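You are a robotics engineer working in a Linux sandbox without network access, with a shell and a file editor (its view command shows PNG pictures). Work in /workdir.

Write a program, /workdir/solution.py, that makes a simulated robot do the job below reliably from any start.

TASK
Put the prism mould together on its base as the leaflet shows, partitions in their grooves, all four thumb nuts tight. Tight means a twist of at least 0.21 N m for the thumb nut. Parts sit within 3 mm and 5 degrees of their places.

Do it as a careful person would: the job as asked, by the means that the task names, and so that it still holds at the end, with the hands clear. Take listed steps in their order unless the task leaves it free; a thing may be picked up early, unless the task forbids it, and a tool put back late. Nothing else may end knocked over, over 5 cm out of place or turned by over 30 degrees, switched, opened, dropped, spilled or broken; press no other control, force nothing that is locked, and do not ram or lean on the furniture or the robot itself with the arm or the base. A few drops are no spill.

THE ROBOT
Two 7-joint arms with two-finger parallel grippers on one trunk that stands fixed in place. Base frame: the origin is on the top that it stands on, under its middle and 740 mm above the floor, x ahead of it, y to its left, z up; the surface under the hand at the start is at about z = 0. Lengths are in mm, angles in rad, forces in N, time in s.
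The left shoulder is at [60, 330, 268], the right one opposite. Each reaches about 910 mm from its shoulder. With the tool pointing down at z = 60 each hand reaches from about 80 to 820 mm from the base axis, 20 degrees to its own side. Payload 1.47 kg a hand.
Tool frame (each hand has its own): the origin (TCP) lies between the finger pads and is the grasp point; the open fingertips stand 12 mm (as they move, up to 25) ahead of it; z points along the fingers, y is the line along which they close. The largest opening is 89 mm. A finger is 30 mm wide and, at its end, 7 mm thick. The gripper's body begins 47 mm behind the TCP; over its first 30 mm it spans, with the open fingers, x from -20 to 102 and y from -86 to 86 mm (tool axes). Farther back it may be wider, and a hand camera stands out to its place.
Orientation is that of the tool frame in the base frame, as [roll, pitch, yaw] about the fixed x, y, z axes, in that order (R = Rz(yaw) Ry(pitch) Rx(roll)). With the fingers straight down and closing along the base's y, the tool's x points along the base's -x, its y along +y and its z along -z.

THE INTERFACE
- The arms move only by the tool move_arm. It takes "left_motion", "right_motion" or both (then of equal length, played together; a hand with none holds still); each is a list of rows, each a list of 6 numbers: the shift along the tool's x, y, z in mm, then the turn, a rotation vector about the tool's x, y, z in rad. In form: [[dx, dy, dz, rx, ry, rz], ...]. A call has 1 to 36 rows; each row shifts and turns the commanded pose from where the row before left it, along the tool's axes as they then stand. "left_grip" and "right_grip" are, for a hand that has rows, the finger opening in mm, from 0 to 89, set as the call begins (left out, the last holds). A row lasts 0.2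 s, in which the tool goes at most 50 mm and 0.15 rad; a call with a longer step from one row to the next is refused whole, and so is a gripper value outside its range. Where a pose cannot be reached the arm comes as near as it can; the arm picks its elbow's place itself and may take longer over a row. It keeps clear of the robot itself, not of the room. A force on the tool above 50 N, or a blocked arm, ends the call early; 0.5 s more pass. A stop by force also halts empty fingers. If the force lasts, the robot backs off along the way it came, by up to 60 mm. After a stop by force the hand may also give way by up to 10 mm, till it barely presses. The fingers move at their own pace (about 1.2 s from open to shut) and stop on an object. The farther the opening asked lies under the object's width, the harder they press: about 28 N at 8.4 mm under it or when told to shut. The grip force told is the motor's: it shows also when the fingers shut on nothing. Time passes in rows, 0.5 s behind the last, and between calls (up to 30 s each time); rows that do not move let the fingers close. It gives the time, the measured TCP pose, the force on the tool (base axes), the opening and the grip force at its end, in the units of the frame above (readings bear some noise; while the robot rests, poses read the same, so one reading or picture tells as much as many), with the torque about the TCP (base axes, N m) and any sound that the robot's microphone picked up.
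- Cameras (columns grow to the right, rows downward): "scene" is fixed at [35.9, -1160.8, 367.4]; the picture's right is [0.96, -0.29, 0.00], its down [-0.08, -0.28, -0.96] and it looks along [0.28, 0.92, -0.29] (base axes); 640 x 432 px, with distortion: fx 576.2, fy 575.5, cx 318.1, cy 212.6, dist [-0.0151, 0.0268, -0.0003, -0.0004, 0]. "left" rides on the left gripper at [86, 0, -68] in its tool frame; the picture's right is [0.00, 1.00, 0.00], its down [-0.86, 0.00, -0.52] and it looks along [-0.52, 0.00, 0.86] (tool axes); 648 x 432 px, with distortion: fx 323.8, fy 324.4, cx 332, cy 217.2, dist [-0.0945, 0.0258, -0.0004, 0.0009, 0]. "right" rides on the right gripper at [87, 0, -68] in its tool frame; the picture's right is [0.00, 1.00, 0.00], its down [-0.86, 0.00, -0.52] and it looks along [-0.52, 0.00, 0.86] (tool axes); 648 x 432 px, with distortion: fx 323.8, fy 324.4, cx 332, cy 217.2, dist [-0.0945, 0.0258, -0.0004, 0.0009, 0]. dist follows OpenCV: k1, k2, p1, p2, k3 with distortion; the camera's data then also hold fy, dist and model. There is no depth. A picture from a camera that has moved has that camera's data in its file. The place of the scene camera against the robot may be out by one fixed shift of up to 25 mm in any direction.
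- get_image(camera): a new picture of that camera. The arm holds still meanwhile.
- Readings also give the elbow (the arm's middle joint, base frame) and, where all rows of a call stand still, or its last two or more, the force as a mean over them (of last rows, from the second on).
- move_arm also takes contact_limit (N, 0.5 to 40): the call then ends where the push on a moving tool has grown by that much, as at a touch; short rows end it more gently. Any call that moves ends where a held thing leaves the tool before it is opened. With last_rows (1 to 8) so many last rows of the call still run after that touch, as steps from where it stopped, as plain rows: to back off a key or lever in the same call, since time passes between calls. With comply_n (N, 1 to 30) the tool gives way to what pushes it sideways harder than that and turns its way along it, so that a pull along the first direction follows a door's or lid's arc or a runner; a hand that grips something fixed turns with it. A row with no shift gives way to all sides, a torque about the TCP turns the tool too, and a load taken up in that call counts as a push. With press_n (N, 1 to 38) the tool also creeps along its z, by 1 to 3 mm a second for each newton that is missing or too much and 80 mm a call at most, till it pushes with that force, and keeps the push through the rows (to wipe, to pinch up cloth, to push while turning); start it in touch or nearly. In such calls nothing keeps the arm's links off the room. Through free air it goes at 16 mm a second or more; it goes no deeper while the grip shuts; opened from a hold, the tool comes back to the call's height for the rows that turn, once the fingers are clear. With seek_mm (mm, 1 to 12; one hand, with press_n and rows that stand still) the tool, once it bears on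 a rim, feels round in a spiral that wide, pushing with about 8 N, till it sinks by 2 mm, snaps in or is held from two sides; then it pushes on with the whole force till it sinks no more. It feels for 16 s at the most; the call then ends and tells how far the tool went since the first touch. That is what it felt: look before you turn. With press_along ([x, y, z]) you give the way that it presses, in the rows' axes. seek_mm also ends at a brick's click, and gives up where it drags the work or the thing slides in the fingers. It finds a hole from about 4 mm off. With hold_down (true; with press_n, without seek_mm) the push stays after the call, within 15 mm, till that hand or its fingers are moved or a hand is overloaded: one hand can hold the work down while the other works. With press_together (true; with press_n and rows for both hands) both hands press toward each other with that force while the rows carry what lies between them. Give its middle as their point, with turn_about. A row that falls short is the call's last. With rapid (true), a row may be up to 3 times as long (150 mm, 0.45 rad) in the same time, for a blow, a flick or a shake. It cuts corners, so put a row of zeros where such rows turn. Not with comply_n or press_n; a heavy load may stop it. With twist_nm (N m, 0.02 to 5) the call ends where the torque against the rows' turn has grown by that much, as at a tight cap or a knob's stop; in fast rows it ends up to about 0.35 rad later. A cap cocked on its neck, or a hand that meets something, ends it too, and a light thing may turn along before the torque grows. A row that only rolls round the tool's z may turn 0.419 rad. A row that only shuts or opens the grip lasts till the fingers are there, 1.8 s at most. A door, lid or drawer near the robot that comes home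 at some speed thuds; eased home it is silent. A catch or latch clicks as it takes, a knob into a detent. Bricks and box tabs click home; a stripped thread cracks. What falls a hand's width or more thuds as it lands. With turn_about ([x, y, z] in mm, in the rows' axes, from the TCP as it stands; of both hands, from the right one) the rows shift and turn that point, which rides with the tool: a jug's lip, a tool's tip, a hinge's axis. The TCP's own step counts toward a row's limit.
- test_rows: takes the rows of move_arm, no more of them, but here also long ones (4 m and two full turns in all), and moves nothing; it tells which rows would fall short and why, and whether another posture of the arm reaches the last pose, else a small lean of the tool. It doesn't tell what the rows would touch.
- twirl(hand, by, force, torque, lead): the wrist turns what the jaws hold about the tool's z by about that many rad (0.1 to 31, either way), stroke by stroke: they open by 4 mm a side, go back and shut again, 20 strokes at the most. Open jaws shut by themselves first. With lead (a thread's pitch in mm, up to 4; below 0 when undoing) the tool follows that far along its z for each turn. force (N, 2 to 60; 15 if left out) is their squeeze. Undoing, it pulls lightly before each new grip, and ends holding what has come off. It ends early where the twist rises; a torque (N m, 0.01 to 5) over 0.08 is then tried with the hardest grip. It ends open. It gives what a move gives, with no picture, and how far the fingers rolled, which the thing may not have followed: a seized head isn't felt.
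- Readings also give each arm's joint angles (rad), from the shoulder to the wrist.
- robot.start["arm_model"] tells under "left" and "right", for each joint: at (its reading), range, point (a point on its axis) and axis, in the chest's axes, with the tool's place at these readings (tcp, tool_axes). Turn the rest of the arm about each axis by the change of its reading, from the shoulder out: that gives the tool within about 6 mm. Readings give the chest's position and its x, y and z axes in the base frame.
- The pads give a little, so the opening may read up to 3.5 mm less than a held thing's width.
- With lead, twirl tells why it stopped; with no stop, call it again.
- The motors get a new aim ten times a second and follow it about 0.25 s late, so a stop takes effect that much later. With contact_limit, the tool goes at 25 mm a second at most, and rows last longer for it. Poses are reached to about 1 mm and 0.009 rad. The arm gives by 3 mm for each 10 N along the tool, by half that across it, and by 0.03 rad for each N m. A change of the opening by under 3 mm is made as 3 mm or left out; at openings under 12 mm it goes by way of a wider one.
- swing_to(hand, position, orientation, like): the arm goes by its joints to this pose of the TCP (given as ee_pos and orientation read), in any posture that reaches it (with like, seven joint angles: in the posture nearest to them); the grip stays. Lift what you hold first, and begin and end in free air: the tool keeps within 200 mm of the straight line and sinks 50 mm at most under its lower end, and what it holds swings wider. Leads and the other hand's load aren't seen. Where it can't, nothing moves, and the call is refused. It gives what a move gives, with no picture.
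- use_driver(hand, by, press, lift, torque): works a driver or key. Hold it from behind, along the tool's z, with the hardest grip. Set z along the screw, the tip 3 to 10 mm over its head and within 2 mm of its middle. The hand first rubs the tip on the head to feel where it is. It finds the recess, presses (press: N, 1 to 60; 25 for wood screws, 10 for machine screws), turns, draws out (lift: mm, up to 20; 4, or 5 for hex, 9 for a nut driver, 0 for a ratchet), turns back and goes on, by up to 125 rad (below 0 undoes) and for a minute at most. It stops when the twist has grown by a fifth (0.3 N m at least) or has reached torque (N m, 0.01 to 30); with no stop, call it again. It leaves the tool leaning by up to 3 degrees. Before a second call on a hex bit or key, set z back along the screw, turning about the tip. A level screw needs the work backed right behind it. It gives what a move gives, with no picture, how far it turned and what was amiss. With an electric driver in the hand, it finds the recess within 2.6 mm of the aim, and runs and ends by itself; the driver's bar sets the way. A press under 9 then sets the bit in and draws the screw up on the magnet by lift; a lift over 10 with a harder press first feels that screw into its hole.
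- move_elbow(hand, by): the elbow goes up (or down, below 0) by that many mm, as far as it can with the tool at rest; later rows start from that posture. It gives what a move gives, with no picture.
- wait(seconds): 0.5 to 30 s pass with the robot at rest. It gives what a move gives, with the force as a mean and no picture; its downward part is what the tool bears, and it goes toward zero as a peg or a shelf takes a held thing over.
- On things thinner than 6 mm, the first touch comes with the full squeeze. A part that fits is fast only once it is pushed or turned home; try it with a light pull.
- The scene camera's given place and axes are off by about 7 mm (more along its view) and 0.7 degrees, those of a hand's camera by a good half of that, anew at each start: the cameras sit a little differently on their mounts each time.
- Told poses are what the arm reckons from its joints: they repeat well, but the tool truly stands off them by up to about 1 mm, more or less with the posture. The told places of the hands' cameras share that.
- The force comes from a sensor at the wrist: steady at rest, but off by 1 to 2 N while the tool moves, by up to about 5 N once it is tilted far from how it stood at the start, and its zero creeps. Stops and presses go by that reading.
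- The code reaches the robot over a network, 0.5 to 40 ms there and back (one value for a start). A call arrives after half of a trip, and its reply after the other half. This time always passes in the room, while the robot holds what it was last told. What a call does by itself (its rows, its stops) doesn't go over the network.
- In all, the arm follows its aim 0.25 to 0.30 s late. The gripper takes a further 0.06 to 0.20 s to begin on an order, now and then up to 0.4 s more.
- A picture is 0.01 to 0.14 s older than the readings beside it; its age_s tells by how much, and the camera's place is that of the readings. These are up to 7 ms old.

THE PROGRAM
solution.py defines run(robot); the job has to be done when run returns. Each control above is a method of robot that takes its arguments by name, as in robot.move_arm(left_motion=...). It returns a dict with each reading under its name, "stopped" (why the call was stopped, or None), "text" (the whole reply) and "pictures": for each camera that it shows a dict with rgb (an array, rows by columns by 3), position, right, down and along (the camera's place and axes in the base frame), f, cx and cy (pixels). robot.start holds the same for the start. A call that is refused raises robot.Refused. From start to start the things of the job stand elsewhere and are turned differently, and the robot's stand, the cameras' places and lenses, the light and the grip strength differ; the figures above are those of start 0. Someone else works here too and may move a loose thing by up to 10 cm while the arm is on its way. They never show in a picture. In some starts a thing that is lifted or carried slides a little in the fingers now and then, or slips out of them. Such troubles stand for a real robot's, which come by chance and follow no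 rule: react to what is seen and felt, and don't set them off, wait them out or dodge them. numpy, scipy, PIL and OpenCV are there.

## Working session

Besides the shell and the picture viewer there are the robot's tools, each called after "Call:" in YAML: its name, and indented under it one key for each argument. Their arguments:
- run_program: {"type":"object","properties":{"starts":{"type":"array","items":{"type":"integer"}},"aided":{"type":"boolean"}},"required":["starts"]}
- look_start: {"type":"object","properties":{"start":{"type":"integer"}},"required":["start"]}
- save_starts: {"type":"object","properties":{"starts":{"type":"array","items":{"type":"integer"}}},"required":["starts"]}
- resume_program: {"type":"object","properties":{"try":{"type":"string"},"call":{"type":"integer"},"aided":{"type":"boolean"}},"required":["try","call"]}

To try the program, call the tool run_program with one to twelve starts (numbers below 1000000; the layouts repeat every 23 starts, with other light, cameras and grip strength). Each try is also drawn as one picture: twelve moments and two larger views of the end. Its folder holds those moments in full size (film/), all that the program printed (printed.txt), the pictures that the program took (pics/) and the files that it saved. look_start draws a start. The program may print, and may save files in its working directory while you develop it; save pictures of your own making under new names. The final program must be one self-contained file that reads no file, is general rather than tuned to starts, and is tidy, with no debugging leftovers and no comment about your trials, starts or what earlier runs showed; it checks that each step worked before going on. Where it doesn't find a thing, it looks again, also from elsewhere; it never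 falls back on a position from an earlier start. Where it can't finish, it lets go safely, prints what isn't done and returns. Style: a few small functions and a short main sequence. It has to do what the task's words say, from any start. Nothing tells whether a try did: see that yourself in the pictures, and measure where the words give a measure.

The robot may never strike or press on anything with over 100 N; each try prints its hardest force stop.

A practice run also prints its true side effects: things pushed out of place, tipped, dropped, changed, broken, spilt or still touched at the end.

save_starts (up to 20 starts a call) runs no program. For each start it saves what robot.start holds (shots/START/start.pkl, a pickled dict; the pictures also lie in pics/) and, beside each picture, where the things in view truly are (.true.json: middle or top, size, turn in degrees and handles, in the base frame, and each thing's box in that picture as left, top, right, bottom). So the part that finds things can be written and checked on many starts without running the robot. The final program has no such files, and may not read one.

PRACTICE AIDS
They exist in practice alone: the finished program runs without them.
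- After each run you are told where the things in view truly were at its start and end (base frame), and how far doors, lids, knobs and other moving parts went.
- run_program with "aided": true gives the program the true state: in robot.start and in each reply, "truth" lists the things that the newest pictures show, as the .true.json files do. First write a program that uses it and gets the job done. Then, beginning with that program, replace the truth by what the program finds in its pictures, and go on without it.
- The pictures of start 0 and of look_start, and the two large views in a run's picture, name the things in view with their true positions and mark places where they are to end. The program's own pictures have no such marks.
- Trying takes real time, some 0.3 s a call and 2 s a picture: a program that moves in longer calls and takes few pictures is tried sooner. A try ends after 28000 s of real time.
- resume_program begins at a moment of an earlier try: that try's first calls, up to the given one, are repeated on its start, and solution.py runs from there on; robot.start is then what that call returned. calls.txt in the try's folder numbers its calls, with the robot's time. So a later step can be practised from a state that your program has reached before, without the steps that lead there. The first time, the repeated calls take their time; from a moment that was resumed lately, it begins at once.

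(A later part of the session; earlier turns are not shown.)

```bash
cd /workdir && cat src/c_vision.py src/d_arm.py
```

```text
# ---------------------------------------------------------------- seeing

def pixels(image, uv):
    uv = uv.astype(np.float32)
    return cv2.remap(image, uv[..., 0], uv[..., 1], cv2.INTER_LINEAR)


class View:
    """A picture of a hand's camera. `lens.error` corrects the camera's told place."""

    def __init__(self, picture, lens, fingers):
        self.data, self.lens, self.fingers = picture, lens, fingers
        axes = np.array([picture['right'], picture['down'], picture['along']]).T
        self.told = pose(picture['position'], Rotation.from_matrix(axes).as_rotvec())
        self.image = cv2.GaussianBlur(picture['rgb'].astype(np.float32), (0, 0), 0.6)
        self.grain = np.median(norm(self.image[2:] - self.image[:-2], axis=2)) / 2

    @property
    def camera(self):
        return self.told @ self.lens.error

    def project(self, points):
        """The pixels of points given in the base frame; far off the picture for those out of view."""
        p = apply(inv(self.camera), points)
        k1, k2, p1, p2, k3 = self.data['dist']
        x, y = np.clip(np.moveaxis(p[..., :2] / np.maximum(p[..., 2:], 1e-3), -1, 0), -1.6, 1.6)
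        r = x * x + y * y
        bend = 1 + r * (k1 + r * (k2 + r * k3))
        return np.stack([self.data['f'] * (x * bend + 2 * p1 * x * y + p2 * (r + 2 * x * x)) + self.data['cx'],
                         self.data['fy'] * (y * bend + 2 * p2 * x * y + p1 * (r + 2 * y * y)) + self.data['cy']], -1)

    def edges(self, thing, world):
        """The edge points of a thing (its own frame) that this view should show."""
        eye = self.camera[:3, 3]
        e = thing.shape.edges(apply(inv(thing.pose), eye), thing.upright)
        uv = self.project(apply(thing.pose, e[:, :3]))
        e = e[((uv > 5) & (uv < np.array(self.image.shape[1::-1]) - 6)).all(1)]
        for other in [self.fingers, thing] + [t for t in world if t is not thing]:
            p = apply(inv(other.pose) @ thing.pose, e[:, :3])
            rays = apply(inv(other.pose), eye) - p
            e = e[~other.shape.crossed(p + 0.4 * rays / norm(rays, axis=1)[:, None], rays)]
        return e

    def trace(self, points, directions, reach):
        """Looks across each expected edge for the real one: the normals, offsets (px) and weights."""
        uv = self.project(points)
        along = self.project(points + 0.1 * directions) - uv
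        along /= norm(along, axis=1)[:, None] + 1e-12
        normal = along[:, ::-1] * (1, -1)
        offsets = np.arange(-reach - 1, reach + 1.1, 0.5)
        line = uv[:, None] + offsets[:, None] * normal[:, None]
        profile = sum(pixels(self.image, line + k * along[:, None]) for k in (-1, 0, 1)) / 3
        slope = norm(profile[:, 2:] - profile[:, :-2], axis=2)
        before, peak, after = slope[:, :-2], slope[:, 1:-1], slope[:, 2:]
        strength = np.clip(peak - 2 * self.grain - 1, 0, None) * (peak > before) * (peak >= after)
        merit = strength / (strength + 15) * np.exp(-0.5 * (offsets[2:-2] / reach) ** 2)
        best = np.arange(len(uv)), merit.argmax(1)
        bend = np.minimum(before - 2 * peak + after, -1e-6)[best]
        offset = offsets[2:-2][best[1]] + np.clip(0.25 * (before - after)[best] / bend, -0.3, 0.3)
        return normal, offset, strength[best] / (strength[best] + 8)

    def free_of(self, things):
        """1 for the pixels that show neither one of the things nor the fingers, else 0."""
        free = np.ones(self.image.shape[:2], np.float32)
        for thing in [self.fingers] + things:
            for solid in thing.shape.solids:
                points = apply(thing.pose, np.vstack(list(solid.edges(1e4 * X, 15)))[:, :3])
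                uv = self.project(points[apply(inv(self.camera), points)[:, 2] > 20])
                if len(uv):
                    cv2.fillConvexPoly(free, cv2.convexHull(uv.round().astype(np.int32)), 0)
        return free

    def strange_edges(self, known):
        """How far each pixel lies from an edge that no known thing explains."""
        edges = cv2.Canny(self.image.astype(np.uint8), 30, 70, L2gradient=True)
        edges[cv2.erode(self.free_of([t for t in known if t.shape is LEAFLET]), np.ones((7, 7))) == 0] = 0
        for thing in known:
            for uv in self.project(apply(thing.pose, self.edges(thing, known)[:, :3])):
                cv2.circle(edges, uv.round().astype(int).tolist(), 3, 0, -1)
        return cv2.distanceTransform(255 - edges, cv2.DIST_L2, 3)

    def colour(self, name, known):
        """How much each pixel looks like a material (0 to 1), and which pixels no known thing explains."""
        image, free = cv2.GaussianBlur(self.image, (0, 0), 0.7) + 8, self.free_of(known)
        blue = np.log(image[..., 2] / image[..., 0]) - self.lens.table[0]
        light = np.log(image[..., :2].mean(2)) - self.lens.table[1]
        cue = {'paper': (blue - 0.04) / 0.08, 'steel': (blue - 0.08) / 0.16, 'yellow': (-blue - 0.15) / 0.25,
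               'brass': np.maximum((-blue - 0.12) / 0.2, (light - 0.3) / 0.2),
               'dark': (-light - 0.25) / 0.25,
               'black': (-light - 0.55) / 0.35}[name]
        return cue.clip(0, 1) * free, free


class Lens:
    """What is learnt about a hand's camera: the error of its mount, and how it shows the table's colour."""

    def __init__(self):
        self.error, self.table = np.eye(4), None

    def learn_table(self, views):
        image = np.vstack([cv2.blur(v.image, (7, 7))[:260:4, ::4].reshape(-1, 3) for v in views]) + 8
        blue, light = np.log(image[:, 2] / image[:, 0]), np.log(image[:, :2].mean(1))
        warm = blue < np.percentile(blue, 25) + 0.06
        self.table = np.median(blue[warm]), np.median(light[warm])


STANDING, ASLANT = (6, 6, 0.4, 0.002, 0.002, 0.08), (4, 4, 4, 0.08, 0.08, 0.08)


def fit(things, views, world, spread=STANDING, frame=None, reach=6, lens=None):
    """Moves the things as one until their edges lie on those in the views; gives the share of edges that do.

    `spread` is how far they may be off (shift, turn) in `frame`. With `lens`, its error is fitted too.
    """
    if frame is None:
        frame = things[0].pose if things[0].upright else pose(things[0].place)
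    spread = np.r_[spread, [4] * 3, [0.012] * 3] if lens else np.array(spread, float)
    total, share = np.zeros(len(spread)), 0.0
    schedule = [r for r in (reach, reach, 0.7 * reach, 0.5 * reach, 0.3 * reach) if r > 2.5] + [2.5, 2, 1.5, 1.5]
    for count, reach in enumerate(schedule):
        if count in (0, len(schedule) - 3):
            marks = [(view, thing, view.edges(thing, world)) for view in views for thing in things]
            marks = [mark for mark in marks if len(mark[2])]
            if sum(len(mark[2]) for mark in marks) < 12:
                return 0.0
        rows, offsets, weights = [], [], []
        for view, thing, edges in marks:
            points = apply(thing.pose, edges[:, :3])
            normal, offset, weight = view.trace(points, edges[:, 3:] @ thing.pose[:3, :3].T, reach)
            uv = view.project(points)
            gain = np.stack([((view.project(points + 0.01 * d) - uv) * normal).sum(1) / 0.01 for d in (X, Y, Z)], 1)
            columns = []
            for sign, F in ((1, frame), (-1, view.camera))[:len(spread) // 6]:
                g = sign * gain @ F[:3, :3]
                columns += [g, np.cross(apply(inv(F), points), g)]
            rows.append(np.hstack(columns) * spread)
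            offsets.append(offset)
            weights.append(weight)
        J, offset, weight = np.vstack(rows), np.concatenate(offsets), np.concatenate(weights)
        change = np.zeros(len(spread))
        for _ in range(5):
            w = weight / (1 + ((offset - J @ change) / (0.3 * reach)) ** 2)
            change = np.linalg.solve((J.T * w) @ J + np.eye(len(spread)), (J.T * w) @ offset - total)
        share = np.mean((np.abs(offset - J @ change) < 1) * np.minimum(1, 3 * weight))
        total, change = total + change, change * spread
        for thing in things:
            thing.pose = frame @ pose(change[:3], change[3:6]) @ inv(frame) @ thing.pose
        if lens:
            lens.error = lens.error @ pose(change[6:9], change[9:])
    return share


def pattern(shape, stance, cell):
    """Points (x, y, z, weight) on a shape's top, weighted up, and just around it, weighted down."""
    lo, hi = apply(stance, shape.cloud).min(0) - 33, apply(stance, shape.cloud).max(0) + 33
    x, y = (a.ravel() for a in np.meshgrid(np.arange(lo[0], hi[0], cell / 2), np.arange(lo[1], hi[1], cell / 2)))
    if shape is LEAFLET:
        points = np.c_[x, y, np.round(y / 50) * 50 * np.sqrt(3) + 5]
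        level = (np.abs(y - np.round(y / 50) * 50) < 5) & (y > -10) & (y < 125)
        inside = level & (np.abs(x) < 205) & (y > 0)
        around = (level & (np.abs(x) > 215)) | ((y < -5) & (y > -24))
    else:
        z = 1.55 * stance[2, 3] or (FLOOR if shape is BASE else shape.height)
        points = np.c_[x, y, z + 0 * x]
        gap = shape.distance(apply(inv(stance), points - 0.3 * Z))
        inside, around = gap < 0, (gap > 0.5 * cell) & (gap < 3 * cell)
        if shape is SLEEVE:
            around = (gap > 8) & (gap < 16)
    return np.vstack([np.c_[points[m], np.full(m.sum(), sign / m.sum())] for m, sign in ((inside, 1), (around, -1))])


def candidates(shape, stance, views, known, middle, radius, count):
    """The likeliest poses of a shape that rests within a radius of a place, by its colour, with their scores."""
    cell = {BASE: 4, LEAFLET: 8}.get(shape, 2)
    template = pattern(shape, stance, cell)
    half = int(norm(template[:, :2], axis=1).max() / cell) + 2
    axis = np.arange(-radius // cell - half, radius // cell + half + 1) * cell
    grid = np.stack(np.meshgrid(middle[0] + axis, middle[1] + axis, middle[2:]), -1)[:, :, 0]
    colours = [np.dstack(view.colour(shape.colour, known)) for view in views]
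    maps = {}
    for z in np.unique(template[:, 2]):
        seen = sum(pixels(colour, view.project(grid + z * Z)) for view, colour in zip(views, colours))
        maps[z] = seen[..., 0] / np.maximum(seen[..., 1], 1)
    yaws = np.arange(0, (1 + (shape is LEAFLET)) * np.pi, 1.7 / half)
    best, best_yaw = np.full(grid.shape[:2], -1.0), np.zeros(grid.shape[:2])
    for yaw in yaws[:1] if shape in (SLEEVE, NUT) and not stance[2, 3] else yaws:
        score = 0
        for z, image in maps.items():
            level = template[template[:, 2] == z]
            kernel = np.zeros((2 * half + 1,) * 2, np.float32)
            index = np.round(apply(pose(turn=yaw * Z), level[:, :3])[:, 1::-1] / cell).astype(int) + half
            np.add.at(kernel, tuple(index.T), level[:, 3])
            score = score + cv2.filter2D(image, -1, kernel, borderType=cv2.BORDER_CONSTANT)
        best_yaw[score > best], best = yaw, np.maximum(best, score)
    best[norm((grid - middle)[..., :2], axis=-1) > radius] = -1
    found = []
    while len(found) < count and best.max() > 0.25:
        peak = np.unravel_index(best.argmax(), best.shape)
        found.append((best[peak], pose(grid[peak], best_yaw[peak] * Z) @ stance))
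        best[shape.bounds.distance(apply(inv(found[-1][1]), grid)) < 7] = -1
    return found


def by_colour(shape, views, known, middle, radius, count):
    """Poses at which parts of a shape may stand or lie on the table."""
    for stance in [pose()] + LYING.get(shape, []):
        for _, T in candidates(shape, stance, views, known, middle, radius, count + 6):
            yield T
            if shape in (SLEEVE, NUT):
                yield from (moved(T, 4.5 * way) for way in (X, Y, -X, -Y))
            elif shape is PLATE and not stance[2, 3]:
                yield T @ pose(turn=np.pi * Z)


def by_edges(shape, views, known, middle):
    """Poses at which a part may rest near a place, also on other things or aslant: those on unexplained edges."""
    corner = middle * (1, 1, 0) - (240, 240, 6)
    grid = corner + 3 * np.mgrid[:161, :161, :48].reshape(3, 161, -1).transpose(1, 2, 0)
    near = sum(pixels(1 / (1 + (view.strange_edges(known) / 2.5) ** 2), view.project(grid)) for view in views)
    near = np.pad(near.reshape(161, 161, 48)[1:-1, 1:-1, 1:-1], 1)

    def scores(guesses):
        turns = Rotation.from_euler('xyz', guesses[:, 3:]).as_matrix()
        cells = (((points - centre) @ turns.transpose(0, 2, 1) + guesses[:, None, :3]) / 3).round().astype(int)
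        return near.take(np.ravel_multi_index(cells.T, near.shape, mode='clip')).mean(0)

    for stance in [pose()] + LYING.get(shape, []):
        points = shape.edges(apply(inv(stance), 1e4 * Z), not stance[2, 3])
        points = apply(stance, RANDOM.permutation(points)[:80, :3])
        centre, best = points.mean(0), np.empty((0, 6))
        for _ in range(15):
            guesses = RANDOM.uniform((110, 110, 6, -0.7, -0.4, 0), (370, 370, 120, 0.7, 0.4, 2 * np.pi), (20000, 6))
            best = np.vstack([best, guesses[np.argsort(-scores(guesses))[:20]]])
        for size in np.geomspace(1, 0.1, 16):
            guesses = best + size * RANDOM.normal(0, (6, 6, 6, 0.2, 0.07, 0.07), (40, *best.shape))
            guesses[0] = best
            best = guesses[scores(guesses.reshape(-1, 6)).reshape(40, -1).argmax(0), np.arange(len(best))]
        for guess in best[np.argsort(-scores(best))[:16]]:
            T = pose(corner + guess[:3], Rotation.from_euler('xyz', guess[3:]).as_rotvec()) @ moved(stance, -centre)
            thing = Thing(shape, shape.flipped(T) if T[2, 2] < -0.5 else T)
            fit([thing], views, known, ASLANT, reach=3)
            yield thing.pose


def confirm(thing, views, world):
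    """Fits a thing to views from afar, and tells whether they show it: the more over 0.6, the surer."""
    reach = max(3.0, 1500 / norm(views[0].camera[:3, 3] - thing.place)) * (1 + 2 * (thing.shape is LEAFLET))
    share = fit([thing], views, world, reach=reach)
    count = sum(len(view.edges(thing, world)) for view in views)
    return share * count / (count + 25)


def detect(shape, poses, views, world, count):
    """Up to `count` things of a shape that the views show near some of the poses; those that rest level come first."""
    found, things = [], []
    for thing in [Thing(shape, P) for T in poses for P in [T] + (shape is NUT) * [shape.flipped(T)]]:
        sureness = confirm(thing, views, world)
        if sureness > 0.6:
            tilt, sunk = np.sort(np.abs(thing.pose[2, :3]))[1], max(0, -2 - shape.lowest(thing.pose))
            found.append((0.2 * tilt + 0.04 * sunk - sureness, thing))
    for _, thing in cheapest(found):
        if len(things) < count and all(overlap(thing, t) < (2 if t.shape is shape else 4) for t in world + things):
            things.append(thing)
    return things


def way_up_is_right(nut, view):
    """Whether the face of a nut that a close view shows has the collar, or lacks it, as its pose says."""
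    top_shows = apply(inv(nut.pose), view.camera[:3, 3])[2] > 10
    collar = Thing(COLLAR, nut.pose @ pose(20 * Z, np.pi * Y) if top_shows else nut.pose)
    return top_shows != (fit([collar], [view], [], (1, 1, 0.4, 0.002, 0.002, 0.002), reach=3) > 0.55)


def overlap(a, b):
    """How deep two things would lie in each other; -50 where they are far apart."""
    points = apply(inv(b.pose) @ a.pose, np.vstack([a.shape.cloud, 0.75 * a.shape.cloud + 0.125 * a.shape.height * Z]))
    points = points[b.shape.bounds.distance(points) < 50]
    return -b.shape.distance(points).min() if len(points) else -50


# ---------------------------------------------------------------- the arm's kinematics

def segment_distance(points, a, b):
    along = np.clip(((points - a) * (b - a)).sum(-1) / ((b - a) ** 2).sum(-1), 0, 1)
    return norm(points - a - along[..., None] * (b - a), axis=-1)


class Arm:
    """The joints of one arm; every method takes many postures (rows of joint angles) at once."""

    def __init__(self, start, side):
        model, chest = start['arm_model'][side], np.eye(4)
        chest[:3, :3], chest[:3, 3] = np.transpose(start['chest axes']), start['chest position']
        self.zero, (self.low, self.high) = np.array(model['at']), np.transpose(model['range'])
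        self.points = apply(chest, np.array(model['point']))
        self.axes = np.array(model['axis']) @ chest[:3, :3].T
        self.axes /= norm(self.axes, axis=1)[:, None]
        self.tool = chest @ pose(model['tcp'], Rotation.from_matrix(np.transpose(model['tool_axes'])).as_rotvec())
        self.shoulder, self.foot = self.points[1], self.points[1] * (1, 1, 0)

    def forward(self, q):
        """The tool's poses, and a point on each joint's axis with that axis."""
        T, points, axes = np.tile(np.eye(4), (len(q), 1, 1)), [], []
        for point, axis, angle in zip(self.points, self.axes, (q - self.zero).T):
            points.append(T[:, :3, :3] @ point + T[:, :3, 3])
            axes.append(T[:, :3, :3] @ axis)
            joint = np.tile(np.eye(4), (len(q), 1, 1))
            joint[:, :3, :3] = Rotation.from_rotvec(angle[:, None] * axis).as_matrix()
            joint[:, :3, 3] = point - joint[:, :3, :3] @ point
            T = T @ joint
        return T @ self.tool, np.stack(points, 1), np.stack(axes, 1)

    def jacobian(self, q):
        """The tool's poses, and how each joint moves the tool."""
        T, points, axes = self.forward(q)
        return T, np.concatenate([np.cross(axes, T[:, None, :3, 3] - points) / 300, axes], 2)

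    def solve(self, q, goals, rounds):
        """Brings the tool to the goals by the least joint motion, as the robot does; tells where that worked."""
        for _ in range(rounds):
            T, J = self.jacobian(q)
            turn = Rotation.from_matrix(goals[:, :3, :3] @ T[:, :3, :3].transpose(0, 2, 1)).as_rotvec()
            error = np.c_[(goals - T)[:, :3, 3] / 300, turn]
            change = (J @ np.linalg.solve(J.transpose(0, 2, 1) @ J + 1e-4 * np.eye(6), error[..., None]))[..., 0]
            q = q + change / np.maximum(1, 2 * np.abs(change).max(1))[:, None]
        return q, norm(error, axis=1) < 0.004

    def postures(self, goals, tries):
        """Many postures with the elbow up for each goal: the postures, and the goal that each belongs to."""
        which = np.arange(max(tries, 24 * len(goals))) % len(goals)
        q = RANDOM.uniform(self.low, self.high, (len(which), 7))
        q[:, 1], q[:, 3] = 0.4 * q[:, 1], 1.2 + 0.5 * q[:, 3]
        q, reached = self.solve(q, np.array(goals)[which], 24)
        middle = (self.low + self.high) / 2
        q = wrapped(q - middle) + middle
        _, shoulder, _, elbow, _, wrist, _ = self.forward(q)[1][..., 2].T
        good = reached & (self.slack(q) > 0.05) & (elbow > np.minimum(shoulder, (shoulder + wrist) / 2) + 40)
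        return q[good], which[good]

    def slack(self, q):
        """How far the joints are from their ends."""
        return np.minimum(q - self.low, self.high - q).min(1)

    def agility(self, q):
        """How far the arm is from a singular posture, near which its joints turn unforeseeably."""
        return np.linalg.svd(self.jacobian(q)[1], compute_uv=False)[:, -1]

    def clearance(self, q, opening, load, tall):
        """How far the arm keeps from its own links, the trunk's post and the tall things' points."""
        T, points, axes = self.forward(q)
        balls = [(0, 0, z, 49) for z in (-250, -210, -170)] + [(92, 0, -75, 25), (-45, 0, -115, 16)]
        for s in (-1, 1):
            balls += [(0, 15 * s, -125, 53), (0, 15 * s, -85, 53), (0, s * opening / 2, 5, 24),
                      (0, s * (opening / 2 + 20), -45, 24)]
        balls = np.array(balls + [(*p, 10) for p in load])
        forearm = np.stack([points[:, 3] + s * (points[:, 5] - points[:, 3]) for s in (1, 0.8, 0.55, 0.3, 0)], 1)
        centres = np.concatenate([balls[:, :3] @ T[:, :3, :3].transpose(0, 2, 1) + T[:, None, :3, 3], forearm], 1)
        radii = np.r_[balls[:, 3], 50, 60, 60, 70, 80]
        side, upper, neck = axes[:, 1:2], axes[:, 2:3], 0.45 * self.foot + 0.55 * self.shoulder
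        links = [(self.foot, neck, 61), (neck, self.shoulder - 11 * side, 58),
                 (self.shoulder - 11 * side, self.shoulder + 57 * side, 58),
                 (self.shoulder + 57 * side, self.shoulder + 29 * side + 150 * upper, 50)]
        gaps = [(segment_distance(centres, a, b) - radii - r)[:, :-4].min(1) for a, b, r in links]
        gaps.append((norm(centres[..., :2], axis=-1) - radii - 65).min(1))
        if len(tall):
            arm = [0, 1, 2, -5, -4, -3, -2, -1]
            gaps.append((cKDTree(tall).query(centres[:, arm], distance_upper_bound=200)[0] - radii[arm] - 10).min(1))
        return np.min(gaps, 0)
```

```bash
cd /workdir && cat src/e_hand.py; sed -n 296,380p src/f_job.py
```

```text
# ---------------------------------------------------------------- moving a hand

class Trouble(Exception):
    """A step didn't work."""


class Refusal(Trouble):
    """The robot won't make a move."""


class OutOfReach(Trouble):
    """There is no way to take a part where it rests."""


STILL = [0.0] * 6
TRAVEL_HEIGHT, FREE_HEIGHT = 210, 300


def back(T, distance):
    """A tool pose drawn back along the fingers."""
    return T @ pose(-distance * Z)


def shortest_way(postures, first, blocked):
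    """The numbers of the postures that lead from the first to number 1 without a blocked leg; None if none do."""
    apart = postures[:, None] - postures
    length = np.abs(apart).max(2) + 0.3 * norm(apart, axis=2) + 0.5
    for leg in blocked:
        length[leg] = length[leg[::-1]] = 0
    after, way = shortest_path(length, indices=1, return_predecessors=True)[1], [first]
    while after[way[-1]] >= 0:
        way.append(after[way[-1]])
    return way if way[-1] == 1 else None


class Hand:
    """One arm with its gripper and camera. `world` lists the things known, `state` holds the newest readings."""

    def __init__(self, robot, side, state, world):
        self.robot, self.side, self.state, self.world = robot, side, state, world
        self.arm, self.lens = Arm(robot.start, side), Lens()
        self.held, self.hold, self.way_to_rest = None, None, []
        self.entry, self.shunned = None, []

    def read(self, name):
        return np.array(self.state[f'{self.side}_{name}'], float)

    @property
    def tool(self):
        return pose(self.read('ee_pos'), Rotation.from_euler('xyz', self.read('orientation')).as_rotvec())

    @property
    def opening(self):
        return float(self.read('gripper_width'))

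    def call(self, control, **arguments):
        """Uses a control of the robot, keeps its readings and watches the held part."""
        try:
            reply = getattr(self.robot, control)(**arguments)
        except self.robot.Refused as refusal:
            raise Refusal(f'{control} was refused ({refusal})') from None
        self.state.update(reply)
        if self.held:
            self.held.pose = self.tool @ self.hold
            if 'left the tool' in (reply['stopped'] or '') or self.opening < 5:
                lost, self.held = self.held, None
                lost.doubted = True
                raise Trouble(f'the {lost.shape.name} slipped out of the fingers')
        return reply

    def play(self, rows, grip=None, **options):
        """Plays rows of motion; tells why they ended early, if they did."""
        if grip is not None:
            options[f'{self.side}_grip'] = float(grip)
        for first in range(0, len(rows), 36):
            options[f'{self.side}_motion'] = np.array(rows[first:first + 36], float).tolist()
            reply = self.call('move_arm', **options)
            if reply['stopped'] or 'short by' in reply['text']:
                return reply['stopped'] or 'out of reach'
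        return None

    def rows(self, goals, step, turn=0.13):
        rows, here = [], self.tool
        for goal in goals:
            count = int(max(norm((goal - here)[:3, 3]) / step, norm(turn_of(inv(here) @ goal)) / turn)) + 1
            for there in between(here, goal, count):
                rows.append(np.r_[(inv(here) @ there)[:3, 3], turn_of(inv(here) @ there)])
                here = there
        return rows

    def move(self, *goals, grip=None):
        """Goes straight through the goals, in free air; gently with a part in the fingers."""
        for way in (goals, goals[-1:]):
            rows = (self.rows(way, 16, 0.1) if self.held else self.rows(way, 35)) + [STILL]
            if stopped := self.play(rows, grip):
                raise Trouble(f'the {self.side} hand was stopped on its way ({stopped})')
            if norm((self.tool - goals[-1])[:3, 3]) < 4:
                return
        raise Trouble(f"the {self.side} hand didn't get there")

    def rise(self, height=TRAVEL_HEIGHT):
        """Opens the fingers and goes up to a height, or as far as the arm can."""
        self.play(self.rows([self.above(self.tool, height)], 35) + [STILL], 89)

    def settle(self, goal):
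        """Goes to a pose exactly. The arm ignores very small changes, so each correction is made by a detour."""
        for _ in range(5):
            self.move(moved(goal, 3 * Z) @ pose(turn=0.04 * Z), goal)
            off = inv(goal) @ self.tool
            if norm(off[:2, 3]) < 0.55 and abs(turn_of(off)[2]) < 0.0035:
                return

    def feel(self, goal, limit):
        """Goes slowly toward the goal; tells whether a touch ended the way."""
        return bool(self.play(self.rows([goal], 5), contact_limit=limit))

    def lower(self, height, limit):
        """Feels straight down to a height."""
        return self.feel(moved(self.tool, (height - self.tool[2, 3]) * Z), limit)

    def wiggle(self, radius):
        """Goes once round a small level circle and back to its middle."""
        angles = np.linspace(0, 2.5 * np.pi, 16)
        ring = [moved(self.tool, radius * np.array([np.cos(a), np.sin(a), 0])) for a in angles]
        self.play(self.rows(ring + [self.tool], 5) + [STILL])

    def roll(self, angle, count, twist):
        """Rolls about the fingers' axis in so many rows; tells whether a rise of the twist ended that."""
        return bool(self.play([[0, 0, 0, 0, 0, angle / count]] * count, twist_nm=twist))

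    def twist(self):
        return -self.read('moment') @ self.tool[:3, 2]

    def bears(self):
        """The weight that the wrist carries."""
        return -self.read('wrist_force')[2]

    def grip(self, opening):
        self.play([STILL], np.clip(opening, 0, 89))

    def reach_round(self, thing, T):
        """Brings the open fingers to a pose round a thing."""
        self.move(back(T, 32))
        if self.feel(T, 6) and norm((self.tool - T)[:3, 3]) > 3:
            raise Trouble(f'the fingers met something on the way to the {thing.shape.name}')

    def clasp(self, thing, grasp):
        self.reach_round(thing, thing.pose @ grasp.pose)
        self.grip(0)
        note('gripped', self.opening, self.read('grip_force'), self.read('wrist_force'), self.tool, thing.pose @ grasp.pose)
        if abs(self.opening - grasp.width + 1) > 3:
            raise Trouble(f'the fingers missed the {thing.shape.name}')
        self.held, self.hold = thing, inv(grasp.pose)
        self.hold[(0, 2), 3] += (inv(self.tool) @ thing.pose @ grasp.pose)[(0, 2), 3]

    def let_go(self, margin):
        self.held = None
        self.grip(self.opening + margin)

    def set_down(self):
        """Takes the held part to where it can rest on the table, and leaves it there."""
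        way = self.way_to_rest
        off = [norm((T - self.tool)[:3, 3]) + 100 * norm(turn_of(inv(T) @ self.tool)) - k for k, T in enumerate(way)]
        self.move(*way[np.argmin(off) + 1:-1], moved(way[-1], 20 * Z))
        self.lower(way[-1][2, 3] - 6, 6)
        self.let_go(14)
        self.move(back(self.tool, 40), moved(back(self.tool, 40), 40 * Z))

    def look(self):
        picture = self.robot.get_image(camera=self.side)['pictures'][self.side]
        return View(picture, self.lens, Thing(fingers(self.opening), self.tool))

    def room(self, poses, opening, load=None, without=()):
        """The least gap that the gripper, and a load (shape, pose in the hand), leave to the table and things."""
        cloud, least = np.vstack([apply(t.pose, t.shape.cloud) for t in self.world if t not in without]), 60.0
        bodies = [(gripper(round(opening)), np.eye(4))] + ([load] if load else [])
        for T, (shape, hold) in itertools.product(poses, bodies):
            near = apply(inv(T @ hold), cloud)
            near = near[shape.bounds.distance(near) < least]
            least = min(least, shape.distance(near).min(initial=60), 6 * shape.lowest(T @ hold) + 9)
        return least

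    def clearance(self, q, opening, load=None):
        corners = list(itertools.product(*np.c_[load[0].bounds.lo, load[0].bounds.hi])) if load else []
        tall = [apply(t.pose, t.shape.cloud) for t in self.world if t.shape is LEAFLET]
        return self.arm.clearance(q, opening, apply(load[1], np.array(corners)) if load else [],
                                  np.vstack(tall) if tall else [])

    def plan(self, routes, opening, load=None, tries=800):
        """Postures from which the arm can follow routes (equally long lists of poses): (cost, route, posture)."""
        if not routes:
            return []
        q, which = self.arm.postures([route[-1] for route in routes], tries)
        dense = np.array([[route[-1]] + [T for a, b in zip(route[::-1], route[-2::-1]) for T in between(a, b, 3)]
                          for route in routes])
        least = np.tile((40, 0.45, 0.4), (len(q), 1))
        for goals in dense.transpose(1, 0, 2, 3):
            if len(q):
                q, reached = self.arm.solve(q, goals[which], 4)
                margins = np.c_[self.clearance(q, opening, load), self.arm.slack(q), self.arm.agility(q)]
                good = reached & (margins > (2, 0.07, 0)).all(1)
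                q, which, least = q[good], which[good], np.minimum(least, margins)[good]
        if not len(q):
            return []
        tight = ((25, 0.25, 0.4) / (least + (5, 0, 0))).sum(1)
        way = np.abs(q - self.read('joint angles')) @ (0.3, 0.2, 0.2, 0.1, 0.4, 0.3, 0.1)
        low_elbow = np.maximum(0, 500 - self.arm.forward(q)[1][:, 3, 2]) / 80
        shunned = sum(4 * (np.abs(q - old).max(1) < 0.35) for old in self.shunned)
        return cheapest(zip(tight + way + low_elbow + shunned, which, q))

    def clear_swing(self, a, b, lane, floor):
        """Whether the joints can go evenly from one posture to another, with the hand high up or near a lane."""
        q = steps(a, b + 1e-9, 0.09)
        T = self.arm.forward(q)[0]
        place, body = T[:, :3, 3], np.vstack([apply(P, gripper(round(self.opening)).cloud[::5]) for P in T])
        return (place[:, 2].min() > max(floor, min(place[0, 2], place[-1, 2]) - 42)
                and segment_distance(place, place[0], place[-1]).max() < 170
                and segment_distance(body[body[:, 2] < FREE_HEIGHT, :2], *lane).max(initial=0) < 180
                and T[:, 2, 2].max() < 0
                and (gaps := self.clearance(q, self.opening)).min() > min(0, gaps[0] - 3)
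                and self.room(T[1:-1], self.opening) > 25)

    def swing(self, goal, floor=0):
        """Takes the empty hand to a posture: directly, or by way of postures higher up. Tells whether it got there."""
        nodes, clear, blocked = np.array([self.read('joint angles'), goal]), set(), set()
        here, refusals, lane = 0, 0, self.arm.forward(nodes + [[0], [1e-6]])[0][:, :2, 3]
        for _ in range(1000):
            way = shortest_way(nodes, here, blocked)
            if not way:
                if len(nodes) > 120:
                    break
                nodes = np.vstack([nodes, self.waypoints(nodes[[here, 1]])])
                continue
            for leg in zip(way, way[1:]):
                if leg not in clear and not self.clear_swing(*nodes[list(leg)], lane, floor):
                    blocked.add(leg)
                    break
                clear.add(leg)
            else:
                if self.swing_directly(nodes[way[1]]):
                    here = way[1]
                else:
                    blocked.add((here, way[1]))
                    refusals += 1
                if here == 1 or refusals > 2:
                    break
        return here == 1

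    def waypoints(self, ends):
        """Free postures high above the way between two postures."""
        q = ends[0] + RANDOM.uniform(-0.15, 1.15, (300, 1)) * (ends[1] - ends[0]) + RANDOM.normal(0, 0.3, (300, 7))
        goals = self.arm.forward(q)[0]
        goals[:, 2, 3] = np.maximum(goals[:, 2, 3], RANDOM.uniform(260, 420, len(q)))
        for T in goals:
            T[:3, :3] = pose(turn=RANDOM.uniform(0, 1) * np.cross(T[:3, 2], -Z))[:3, :3] @ T[:3, :3]
        q, reached = self.arm.solve(q, goals, 8)
        return q[reached & (self.arm.slack(q) > 0.1) & (self.clearance(q, self.opening) > 25)][:50]

    def swing_directly(self, q):
        T = self.arm.forward(q[None])[0][0]
        try:
            reply = self.call('swing_to', hand=self.side, position=T[:3, 3].tolist(), like=q.tolist(),
                              orientation=Rotation.from_matrix(T[:3, :3]).as_euler('xyz').tolist())
        except Refusal:
            return False
        if reply['stopped']:
            raise Trouble(f"the {self.side} arm was stopped on its way ({reply['stopped']})")
        return True

    def enter(self, routes, options, floor=0):
        """Swings to the start of the best route that the robot agrees it can follow; gives its number."""
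        tried = []
        for _, k, q in options:
            if len(tried) < 6 and all(np.abs(q - old).max() > 0.35 for old in tried):
                tried.append(q)
                self.entry = q
                if self.swing(q, floor) and (len(routes[k]) == 1 or self.can_follow(routes[k][1:])):
                    return k
        raise Trouble(f'the {self.side} arm finds no way there')

    def can_follow(self, goals):
        """Asks the robot whether the arm gets through the goals; if not, the posture it set out from is shunned."""
        rows = np.array(self.rows(goals, 150, 0.6)[:36]).tolist()
        text = self.robot.test_rows(**{f'{self.side}_motion': rows})['text']
        if 'fall short' in text:
            note('test', text[:300])
            self.shunned.append(self.entry)
        return 'fall short' not in text

    def above(self, T, height=TRAVEL_HEIGHT):
        """A pose raised to a height at least, and kept at a handy distance from the arm's own column."""
        out = (T[:3, 3] - self.arm.foot) * (1, 1, 0)
        return moved(T, max(0, height - T[2, 3]) * Z + out * (np.clip(norm(out), 235, 660) / norm(out) - 1))

    def bearing(self, T):
        """The direction and the distance of a pose from the arm's column, and the heading of the fingers."""
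        x, y, _ = T[:3, 3] - self.arm.foot
        return np.array([np.arctan2(y, x), np.hypot(x, y), np.arctan2(T[1, 1], T[0, 1])])

    def arc(self, A, B, roll, lag):
        """Six poses from A round the column to B while the wrist rolls; the first `lag` steps only go in or out."""
        (direction, distance, _), (swing, further, _) = self.bearing(A), self.bearing(B) - self.bearing(A)
        swing = wrapped(swing)
        tilt, poses = turn_of(inv(A) @ pose(turn=-(swing + roll) * Z) @ B), []
        for k in range(6):
            s, out = max(0, (k - lag) / (5 - lag)), min(1, k / (lag or 5))
            T = pose(turn=s * (swing + roll) * Z) @ A @ pose(turn=s * tilt)
            T[:3, 3] = apply(pose(self.arm.foot, (direction + s * swing) * Z),
                             np.array([distance + out * further, 0, A[2, 3] + s * (B - A)[2, 3]]))
            poses.append(T)
        return poses

    def look_at(self, spot, distance, headings=None, leans=(0.35, 0.0, -0.3), floor=0):
        """Takes a picture of a spot from the handiest side; None where it is out of reach."""
        ray, routes, price = np.array([-0.39, 0, 0.92]), [], []
        headings = np.arange(0, 6.2, np.pi / 4) if headings is None else headings
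        for lean, heading in itertools.product(leans, headings):
            T = downward(heading, lean)
            T = moved(T, spot - T[:3, :3] @ (CAMERA + distance * ray))
            if self.room([T], 89) > 30:
                routes.append([T])
                price.append(5 * abs(lean - leans[0]))
        try:
            self.enter(routes, cheapest((c + price[k], k, q) for c, k, q in self.plan(routes, 89)), floor)
        except Trouble:
            return None
        self.play([STILL])
        return self.look()

    def park(self):
        """Lifts the hand and takes it aside, away from the other arm."""
        aside = self.arm.foot + (190, np.sign(self.arm.foot[1]) * 260, 400)
        if norm(self.tool[:3, 3] - aside) > 20:
            self.rise(340)
            routes = [[downward(heading, 0, aside)] for heading in np.arange(0, 6.2, np.pi / 4)]
            self.enter(routes, self.plan(routes, 89), floor=FREE_HEIGHT - 10)
            if view is None:
                continue
            hand.lens.learn_table([view])
            for score, T in candidates(BASE, pose(), [view], self.world, spot, 400, 2):
                base = Thing(BASE, T)
                if score > 0.5 and fit([base], [view], self.world, (8, 8, 4, 3e-4, 3e-4, 0.05), reach=8) > 0.5:
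                    self.base, base.pose = base, pose(base.place * (1, 1, 0), turn_of(base.pose) * Z)
                    self.world.append(base)
                    self.mould.append(base)
                    return
        raise Trouble('the base was not found')

    def survey(self, middle, spots):
        """Pictures of spots on the table around a pose, from high up."""
        views = [self.hand.look_at(apply(middle, np.array([x, y, 0])), 480 if spots is FAR else 440,
                                   floor=300 * (self.hand.tool[2, 3] > 310)) for x, y in spots]
        if spots and not any(views):
            raise Trouble('no picture of the table can be taken')
        return [view for view in views if view]

    def calibrate(self, views, height_spread):
        """Fits the base's place and the error of the camera's mount together."""
        lens = self.hand.lens
        lens.learn_table(views)
        for reach in (10, 4):
            fit([self.base], views, self.world, (8, 8, height_spread, 3e-4, 3e-4, 0.05), reach=reach, lens=lens)

    def find_leaflet(self, views):
        """Finds the leaflet, which stands in the arms' way, anew; if need be from elsewhere."""
        self.world[:] = [thing for thing in self.world if thing.shape is not LEAFLET]
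        for spots in ((), FAR):
            if not self.loose(LEAFLET):
                views = views + self.survey(self.base.pose, spots)
                poses = by_colour(LEAFLET, views, self.world, self.base.place, 450, 1)
                self.world += detect(LEAFLET, poses, views, self.world, 1)

    def search(self, shape, views):
        """Looks for the missing parts of a shape, and more closely where one was last seen."""
        poses, count, before = [], self.missing(shape), self.last_seen.get(shape)
        if before is not None:
            close = self.survey(pose(before[:3, 3] * (1, 1, 0)), CLOSE)
            poses, views = list(by_edges(shape, close, self.world, before[:3, 3])), close + views
        poses += by_colour(shape, views, self.world, self.base.place, 660, count)
        for thing in detect(shape, poses, views, self.world, count):
            if before is not None and not thing.upright:
                thing.pose = toppled(thing, before)
            self.world.append(thing)

    def take_stock(self, views):
        """Checks the loose parts against the pictures and looks for the missing ones, if need be from elsewhere."""
        for thing in [t for shape in GRASPS for t in self.loose(shape)]:
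            if thing.doubted or confirm(thing, views, self.world) < 0.6:
                self.world.remove(thing)
                self.last_seen[thing.shape] = thing.pose
        for spots in ((), FAR):
            if any(map(self.missing, GRASPS)):
                views = views + self.survey(self.base.pose, spots)
            for shape in filter(self.missing, (HOPPER, PLATE, PARTITION, SLEEVE, NUT)):
                self.search(shape, views)
            note('stock', [(t.shape.name[:3] + '_' * (not t.upright), *t.place[:2].round().astype(int).tolist(), *([round(t.place[2]), t.pose[2, :3]] if t.shape in self.last_seen else [])) for t in self.world[4:] if t not in self.mould])

    def get_bearings(self):
        self.find_base()
        hand = self.use(min(self.hands, key=lambda h: norm(h.arm.foot - self.base.place)))
        views = self.survey(self.base.pose, NEAR)
        self.calibrate(views, 0.01)
        self.find_leaflet(views)
        first = np.arctan2(hand.tool[1, 0], hand.tool[0, 0]) + np.pi
        close = [hand.look_at(self.base.place, 330, first + turn + np.array([0, -0.3, 0.3]), leans)
                 for turn, leans in ((0, (0.6, 0.3)), (1.57, (0.1, 0.4)), (3.14, (0.5, 0.2)), (4.71, (0.1, 0.4)))]
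        self.calibrate(views + [view for view in close if view], 2)
        self.find_leaflet(views)
        self.take_stock(views)
        self.yard = cv2.convexHull(np.float32([t.place[:2] for t in self.world if t.shape in (BASE, *GRASPS)]))

    def find_mould(self, views):
        """Makes sure of the mould's place from afar, in case it has been shifted."""
        others, guesses = [thing for thing in self.world if thing not in self.mould], []
        top = next((part for part in self.mould if part.shape is HOPPER), self.base)
        for T in [top.pose] + [T for _, T in candidates(top.shape, pose(), views, others, top.place, 150, 2)]:
            T = T @ pose(turn=np.pi * (T[:3, 0] @ top.pose[:3, 0] < 0) * Z)
            guess = [Thing(part.shape, T @ inv(top.pose) @ part.pose) for part in self.mould]
            guesses.append((fit(guess, views, others + guess, (8, 8, 0.01, 3e-4, 3e-4, 0.05), reach=8), guess))
        share, best = max(guesses, key=lambda guess: guess[0])
        note('find mould', [round(g[0], 2) for g in guesses], self.base.pose, best[0].pose)
```

```bash
cd /workdir && cat show.py dev/off.py dev/fake.py dev/run_t.py dev/hooks.py dev/run_a.py dev/res.sh; ls runs/037_start210; cat t26.py
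```

```text
exec(open('dev/off.py').read())
# show.py run views(comma) [scale] [box] [raw]
D,V=load(sys.argv[1]); sc=float(sys.argv[3]) if len(sys.argv)>3 else 1
box=eval(sys.argv[4]) if len(sys.argv)>4 else None; raw=len(sys.argv)>5
ims=[]
for k in eval('['+sys.argv[2]+']'):
    W,h=scene(V[k]); im=draw(V[k],[] if raw else [t for t in W if t.shape is not COLUMN],W,sc,box)
    cv2.putText(im,str(k),(5,20),0,.7,(0,255,0),2); ims.append(im)
save('a',ims,max(1,1400//ims[0].shape[1]))
"""offline helpers: exec the src files and rebuild views"""
import glob,pickle,json,sys,time
exec(''.join(open(f).read() for f in sorted(glob.glob('/workdir/src/*.py'))))
np.set_printoptions(suppress=True, linewidth=200, precision=2)
SH={s.name:s for s in globals().values() if isinstance(s,Shape)}
def load(d):
    D=pickle.load(open(f'/workdir/runs/{d}/views.pkl','rb')); lens={'left':Lens(),'right':Lens()}; V=[]
    for r in D['views']:
        v=View(r['pic'],lens[r['side']],Thing(fingers(r['opening']),r['tool'])); v.rec=r; v.side=r['side']; V.append(v)
    return D,V
def draw(view,things,world=None,scale=1,box=None,col=(255,0,0)):
    im=view.data['rgb'].copy()
    x0,y0=(0,0) if box is None else box[:2]
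    if box is not None: im=im[box[1]:box[3],box[0]:box[2]]
    im=cv2.resize(im,None,fx=scale,fy=scale,interpolation=cv2.INTER_CUBIC)
    for t in things:
        e=view.edges(t,things if world is None else world)
        if len(e)==0: continue
        uv=(view.project(apply(t.pose,e[:,:3]))-(x0,y0)+0.5)*scale-0.5
        for p in uv: cv2.circle(im,tuple(np.round(p*16).astype(int)),10,col,-1,cv2.LINE_AA,4)
    return im
def save(name,ims,cols=2):
    if not isinstance(ims,list): ims=[ims]
    ims=[np.dstack([(i*255).clip(0,255)]*3).astype(np.uint8) if i.ndim==2 else i for i in ims]
    h=max(i.shape[0] for i in ims); w=max(i.shape[1] for i in ims); cols=min(cols,len(ims)); rows=-(-len(ims)//cols)
    M=np.zeros((h*rows,w*cols,3),np.uint8)
    for k,i in enumerate(ims): M[k//cols*h:k//cols*h+i.shape[0],k%cols*w:k%cols*w+i.shape[1]]=i
    cv2.imwrite('/workdir/v/'+name+'.png',M[...,::-1])
def truth(start):
    out={}
    for f in glob.glob(f'/workdir/shots/{start%23}/pics/*.true.json'):
        for t in json.load(open(f))['things']: out[(t['name'],tuple(t['centre']))]=t
    return list(out.values())
def calibrated(d):
    D,V=load(d); lens=V[-1].lens; base=Thing(BASE,D['base']); lens.learn_table(V)
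    base.pose=pose(base.place*(1,1,0),turn_of(base.pose)*Z)
    for reach in (10,4): fit([base],V,[base],(8,8,1,.0003,.0003,.05),reach=reach,lens=lens)
    world=[Thing(COLUMN,pose((60,y,0))) for y in (330,-330)]+[Thing(COLUMN,pose()),base]
    return D,V,base,world
def scene(v):
    """things as known when view v was taken"""
    v.lens.error=v.rec['error']; v.lens.table=v.rec['table']
    W=[Thing(SH[n],T.copy()) for n,T in v.rec['world']]
    return W, (W[v.rec['held']] if v.rec['held'] else None)
"""kinematic stand-in for the robot, for testing the planning offline"""
exec(open('/workdir/dev/off.py').read())
class _tm: time=staticmethod(time.time)
def note(*a): pass
SHARE=[0]
class Refused(Exception): pass
class Fake:
    Refused=Refused
    def __init__(s,start):
        s.start=start; s.arm={k:Arm(start,k) for k in ('left','right')}
        s.q={k:np.array(start[k+'_joint angles'],float) for k in s.arm}; s.w={k:89. for k in s.arm}; s.clock=0; s.width=lambda side:0; s.path=[]
    def T(s,k): return s.arm[k].forward(s.q[k][None])[0][0]
    def reply(s,stopped=None):
        r=dict(stopped=stopped,text='',clock=s.clock)
        for k in s.arm:
            T=s.T(k); r.update({k+'_ee_pos':T[:3,3],k+'_orientation':Rotation.from_matrix(T[:3,:3]).as_euler('xyz'),k+'_joint angles':s.q[k],k+'_gripper_width':s.w[k],k+'_wrist_force':np.zeros(3),k+'_moment':np.zeros(3),k+'_grip_force':0})
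        return r
    def follow(s,k,rows):
        T,q,a=s.T(k),s.q[k][None],s.arm[k]; ok=True
        for r in rows:
            T=T@pose(r[:3],r[3:]); q,good=a.solve(q,T[None],5)
            for _ in range(40):
                if a.slack(q)[0]>0: break
                q,good=a.solve(np.clip(q,a.low+.03,a.high-.03),T[None],2)
            ok&=bool(good[0]) and a.slack(q)[0]>0
        return q[0],ok
    def move_arm(s,**kw):
        for k in s.arm:
            if k+'_motion' in kw:
                assert len(kw[k+'_motion'])<=36
                s.q[k],ok=s.follow(k,kw[k+'_motion']); s.clock+=0.2*len(kw[k+'_motion'])+.5
                if k+'_grip' in kw: s.w[k]=max(kw[k+'_grip'],s.width(k) if kw[k+'_grip']==0 else 0)
                if not ok: return s.reply('blocked')
        return s.reply()
    def test_rows(s,**kw):
        k=next(iter(kw))[:-7]; return dict(text='ok' if s.follow(k,kw[k+'_motion'])[1] else 'fall short')
    def swing_to(s,hand,like,**kw):
        s.clock+=1+np.abs(s.q[hand]-like).max(); s.q[hand]=np.array(like); s.path.append(s.T(hand)[:3,3].round()); return s.reply()
def fake(run,name):
    S=pickle.load(open(f'/workdir/runs/{run}/snap_{name}.pkl','rb')); robot=Fake(S['start']); job=Job(robot)
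    job.world[:]=[Thing(SH[n],T) for n,T in S['world']]; job.mould=[job.world[k] for k in S['mould']]; job.base=job.mould[0]
    job.yard=cv2.convexHull(np.float32([t.place[:2] for t in job.world if t.shape in (BASE,*GRASPS)]))
    job.hand=[h for h in job.hands if h.side==S['side']][0]
    return job,robot
import traceback
def blind():
    g=globals(); g['fit']=lambda *a,**k:1.0; g['see_slide']=lambda *a:None; g['way_up_is_right']=lambda *a:True; Job.find_mould=lambda *a:None; g['print']=lambda *a,**k:None
    Hand.look=lambda s:None; Job.take_stock=lambda s,v:None; Job.find_in_seat=lambda *a:False
    def survey(s,*a): s.hand.look_at(s.base.place+(0,0,0),440); return []
    Job.survey=survey
    def seated(s,thing,T,view): thing.pose=T; s.mould.append(thing); return True
    Job.is_seated=seated
    cl=Hand.clasp
    def clasp(s,thing,grasp): s.robot.width=lambda side:grasp.width; cl(s,thing,grasp)
    Hand.clasp=clasp
    lo=Hand.lower
    def lower(s,height,limit):
        if s.held: height=max(height,s.tool[2,3]-apply(s.held.pose,s.held.shape.cloud)[:,2].min()) 
        return lo(s,height,limit)
    Hand.lower=lower
    def note(*a):
        if a[0]=='TROUBLE': EV.append('!'+str(a[1])+'@'+'<'.join(f.name for f in traceback.extract_tb(a[1].__traceback__)[:0:-1][:3]))
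        if a[0]=='drag': EV.append('drag%d%s'%(a[2],a[4][:2]))
        if a[0]=='trip': EV.append(a[1][0]+'%.2f'%a[5])
    g['note']=note
EV=[]
def say(*a): sys.stdout.write(' '.join(map(str,a))+'\n'); sys.stdout.flush()
def run(robot):
    job=restore(counted(robot),'/workdir/runs/036_start210/snap_9.pkl'); hand=job.hand
    def shots(at):
        job.survey(job.base.pose,NEAR); job.survey(pose(at),CLOSE); note('far done')
        for k in range(4): hand.look_at(job.base.place,330,k*1.57+np.array([0,-.3,.3]),(0.5,0.2,0.7))
        note('close done')
    try:
        hand.rise()
        shots((312,-527,0))
        for shape,at in ((NUT,(0,10,112)),(SLEEVE,(50,0,112))):
            pick(hand,job.loose(shape),top_grasps(shape),[job.base.pose@pose(at)]); hand.move(moved(hand.tool,-60*Z)); hand.let_go(6); hand.move(moved(hand.tool,70*Z)); hand.rise()
        snapshot(job,'x')
        shots(job.base.place)
    finally: dump()
import pickle as _pk, time as _tm, zlib as _zl
np.set_printoptions(suppress=True, linewidth=200, precision=2)
VIEWS=[]
def log(*a):
    with open('log.txt','a') as f: print(*a,file=f)
_look=Hand.look
def look2(self):
    v=_look(self); v.no=len(VIEWS)
    VIEWS.append(dict(pic=v.data,side=self.side,tool=self.tool,opening=self.opening,error=self.lens.error.copy(),table=self.lens.table,clock=self.state['clock'],
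        world=[(t.shape.name,t.pose.copy()) for t in self.world if t.shape.name!='gripper'],held=self.held and self.world.index(self.held)))
    return v
Hand.look=look2
_sd=Hand.swing_directly
def sd2(self,q,*a):
    c=self.state['clock']; q0=self.read('joint angles'); ok=_sd(self,q,*a)
    log('   swing',self.side,'ok' if ok else 'REFUSED',q,self.tool[:3,3].round(),'dev %.2f'%np.abs(self.read('joint angles')-q).max(),'dq %.2f t %.1f'%(np.abs(q-q0).max(),self.state['clock']-c)); return ok
Hand.swing_directly=sd2
def dump(**extra):
    _pk.dump(dict(views=VIEWS,**extra),open('views.pkl','wb'))
def note(*a):
    out=[]; a=list(a)
    while a:
        x=a.pop(0)
        if getattr(x,'shape',None)==(4,4) and a and getattr(a[0],'shape',None)==(4,4):
            y=a.pop(0); d=inv(x)@y; out.append('D%s r%s'%(np.round(d[:3,3],2),np.round(turn_of(d)*1000,1)))
        elif isinstance(x,(float,np.floating)): out.append('%.2f'%x)
        else: out.append(str(x))
    log('[v%d c%d]'%(len(VIEWS)-1,CALLS[0]),*out)
CALLS=[0]; VERBOSE=False
def counted(robot):
    class R:
        def __getattr__(s,n):
            f=getattr(robot,n)
            if n in ('start','Refused'): return f
            def g(*a,**k):
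                r=f(*a,**k); CALLS[0]+=1
                if n=='move_arm' and (VERBOSE or 'short' in r['text']):
                    sd='left' if 'left_motion' in k else 'right'
                    log('  c%d'%CALLS[0],len(k[sd+'_motion']),'rows',r['stopped'],'|',' '.join(l for l in r['text'].split('\n') if not l.startswith(('left','right','chest','clock')) or 'short' in l)[:500],np.array(r[sd+'_ee_pos']),np.array(r[sd+'_joint angles']))
                return r
            return g
    return R()
def snapshot(job,name):
    _pk.dump(dict(call=CALLS[0],world=[(t.shape.name,t.pose) for t in job.world],mould=[job.world.index(t) for t in job.mould],
       yard=job.yard,side=job.hand.side,lens=[(h.lens.error,h.lens.table) for h in job.hands],held=job.hand.held and job.world.index(job.hand.held),hold=job.hand.hold,
       start={k:v for k,v in job.hand.robot.start.items() if k!='pictures'}),open('snap_%s.pkl'%name,'wb'))
    log('#### snapshot',name,'call',CALLS[0],'clock',job.hand.state['clock'])
def restore(robot,path):
    S=_pk.load(open(path,'rb')); SH={s.name:s for s in globals().values() if isinstance(s,Shape)}
    for k,v in S['start'].items(): robot.start.setdefault(k,v)
    now=dict(robot.start); 
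    for k in ('arm_model','chest axes','chest position'): robot.start[k]=S['start'][k]
    job=Job(robot); job.world[:]=[Thing(SH[n],T) for n,T in S['world']]; job.mould=[job.world[k] for k in S['mould']]; job.base=job.mould[0]
    for h,(e,t) in zip(job.hands,S['lens']): h.lens.error,h.lens.table=e,t
    job.yard=S['yard'] if 'yard' in S else cv2.convexHull(np.float32([p[:2] for p in S['homes']])); job.hand=[h for h in job.hands if h.side==S['side']][0]
    if S['held']: job.hand.held,job.hand.hold=job.world[S['held']],S['hold']
    CALLS[0]=S['call']; job.hand.play([STILL])
    return job
SHARE=[0]; _fit=fit
def fit(*a,**k):
    SHARE[0]=_fit(*a,**k); return SHARE[0]
TIGHTEN=True
LAST=15
def go(job,first):
    t=_tm.time()
    try:
        if first is None: job.get_bearings()
        for k,(shape,seat) in list(enumerate(SEATS))[first or 0:LAST]:
            snapshot(job,str(k))
            job.mount(shape,seat)
            if shape is NUT and TIGHTEN: job.tighten(job.mould[-1])
        print('DONE')
    except Trouble as e: print('GAVE UP',e)
    finally:
        dump(); job.stand_back(); print('real %.0f s'%(_tm.time()-t))
def run(robot): go(Job(counted(robot)),None)
#!/bin/bash
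# res.sh run snapshot first  -> builds a resuming solution and prints the call number
cd /workdir
echo "def run(robot): go(restore(counted(robot),'/workdir/runs/$1/snap_$2.pkl'),${3:-$2})" > dev/run_r.py
python3 build.py dev/hooks.py dev/run_a.py dev/run_r.py && python3 -c "import solution" && grep "snapshot $2 " runs/$1/log.txt
calls.txt
film
film.png
log.txt
pics
printed.txt
solution.py
views.pkl
# t26.py run seed count : whole-job planning on shuffled layouts
exec(open('dev/fake.py').read())
blind(); Job.survey=lambda s,*a: s.hand.look_at(s.base.place,440) and []
for seed in range(int(sys.argv[2]),int(sys.argv[2])+int(sys.argv[3])):
    job,robot=fake(sys.argv[1],'0'); r=np.random.default_rng(seed); EV.clear(); t=time.time()
    for th in [x for s in GRASPS for x in job.loose(s)]:
        for _ in range(50):
            T=moved(th.pose,np.r_[r.uniform(-40,40,2),0])@pose(turn=r.uniform(-.35,.35)*Z)
            if gap_around(th,T,job.world)>12 and norm(T[:2,3]-job.hand.arm.foot[:2])<890: th.pose=T; break
    job.yard=cv2.convexHull(np.float32([x.place[:2] for x in job.world if x.shape in (BASE,*GRASPS)]))
    try:
        job.hand.swing_directly(job.hand.plan([[downward(h,0,job.base.place+300*Z)] for h in (0,1.5,3,4.5)],89)[0][2]); job.helper.park()
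        for shape,seat in SEATS[:int(sys.argv[4]) if len(sys.argv)>4 else 15]: job.mount(shape,seat)
        job.stand_back(); res='ok'
    except Trouble as e: res='FAIL %s'%e
    say(seed,res,'%.0f'%(time.time()-t),' '.join(e for e in EV if e[0] in '!d')[:700])
```

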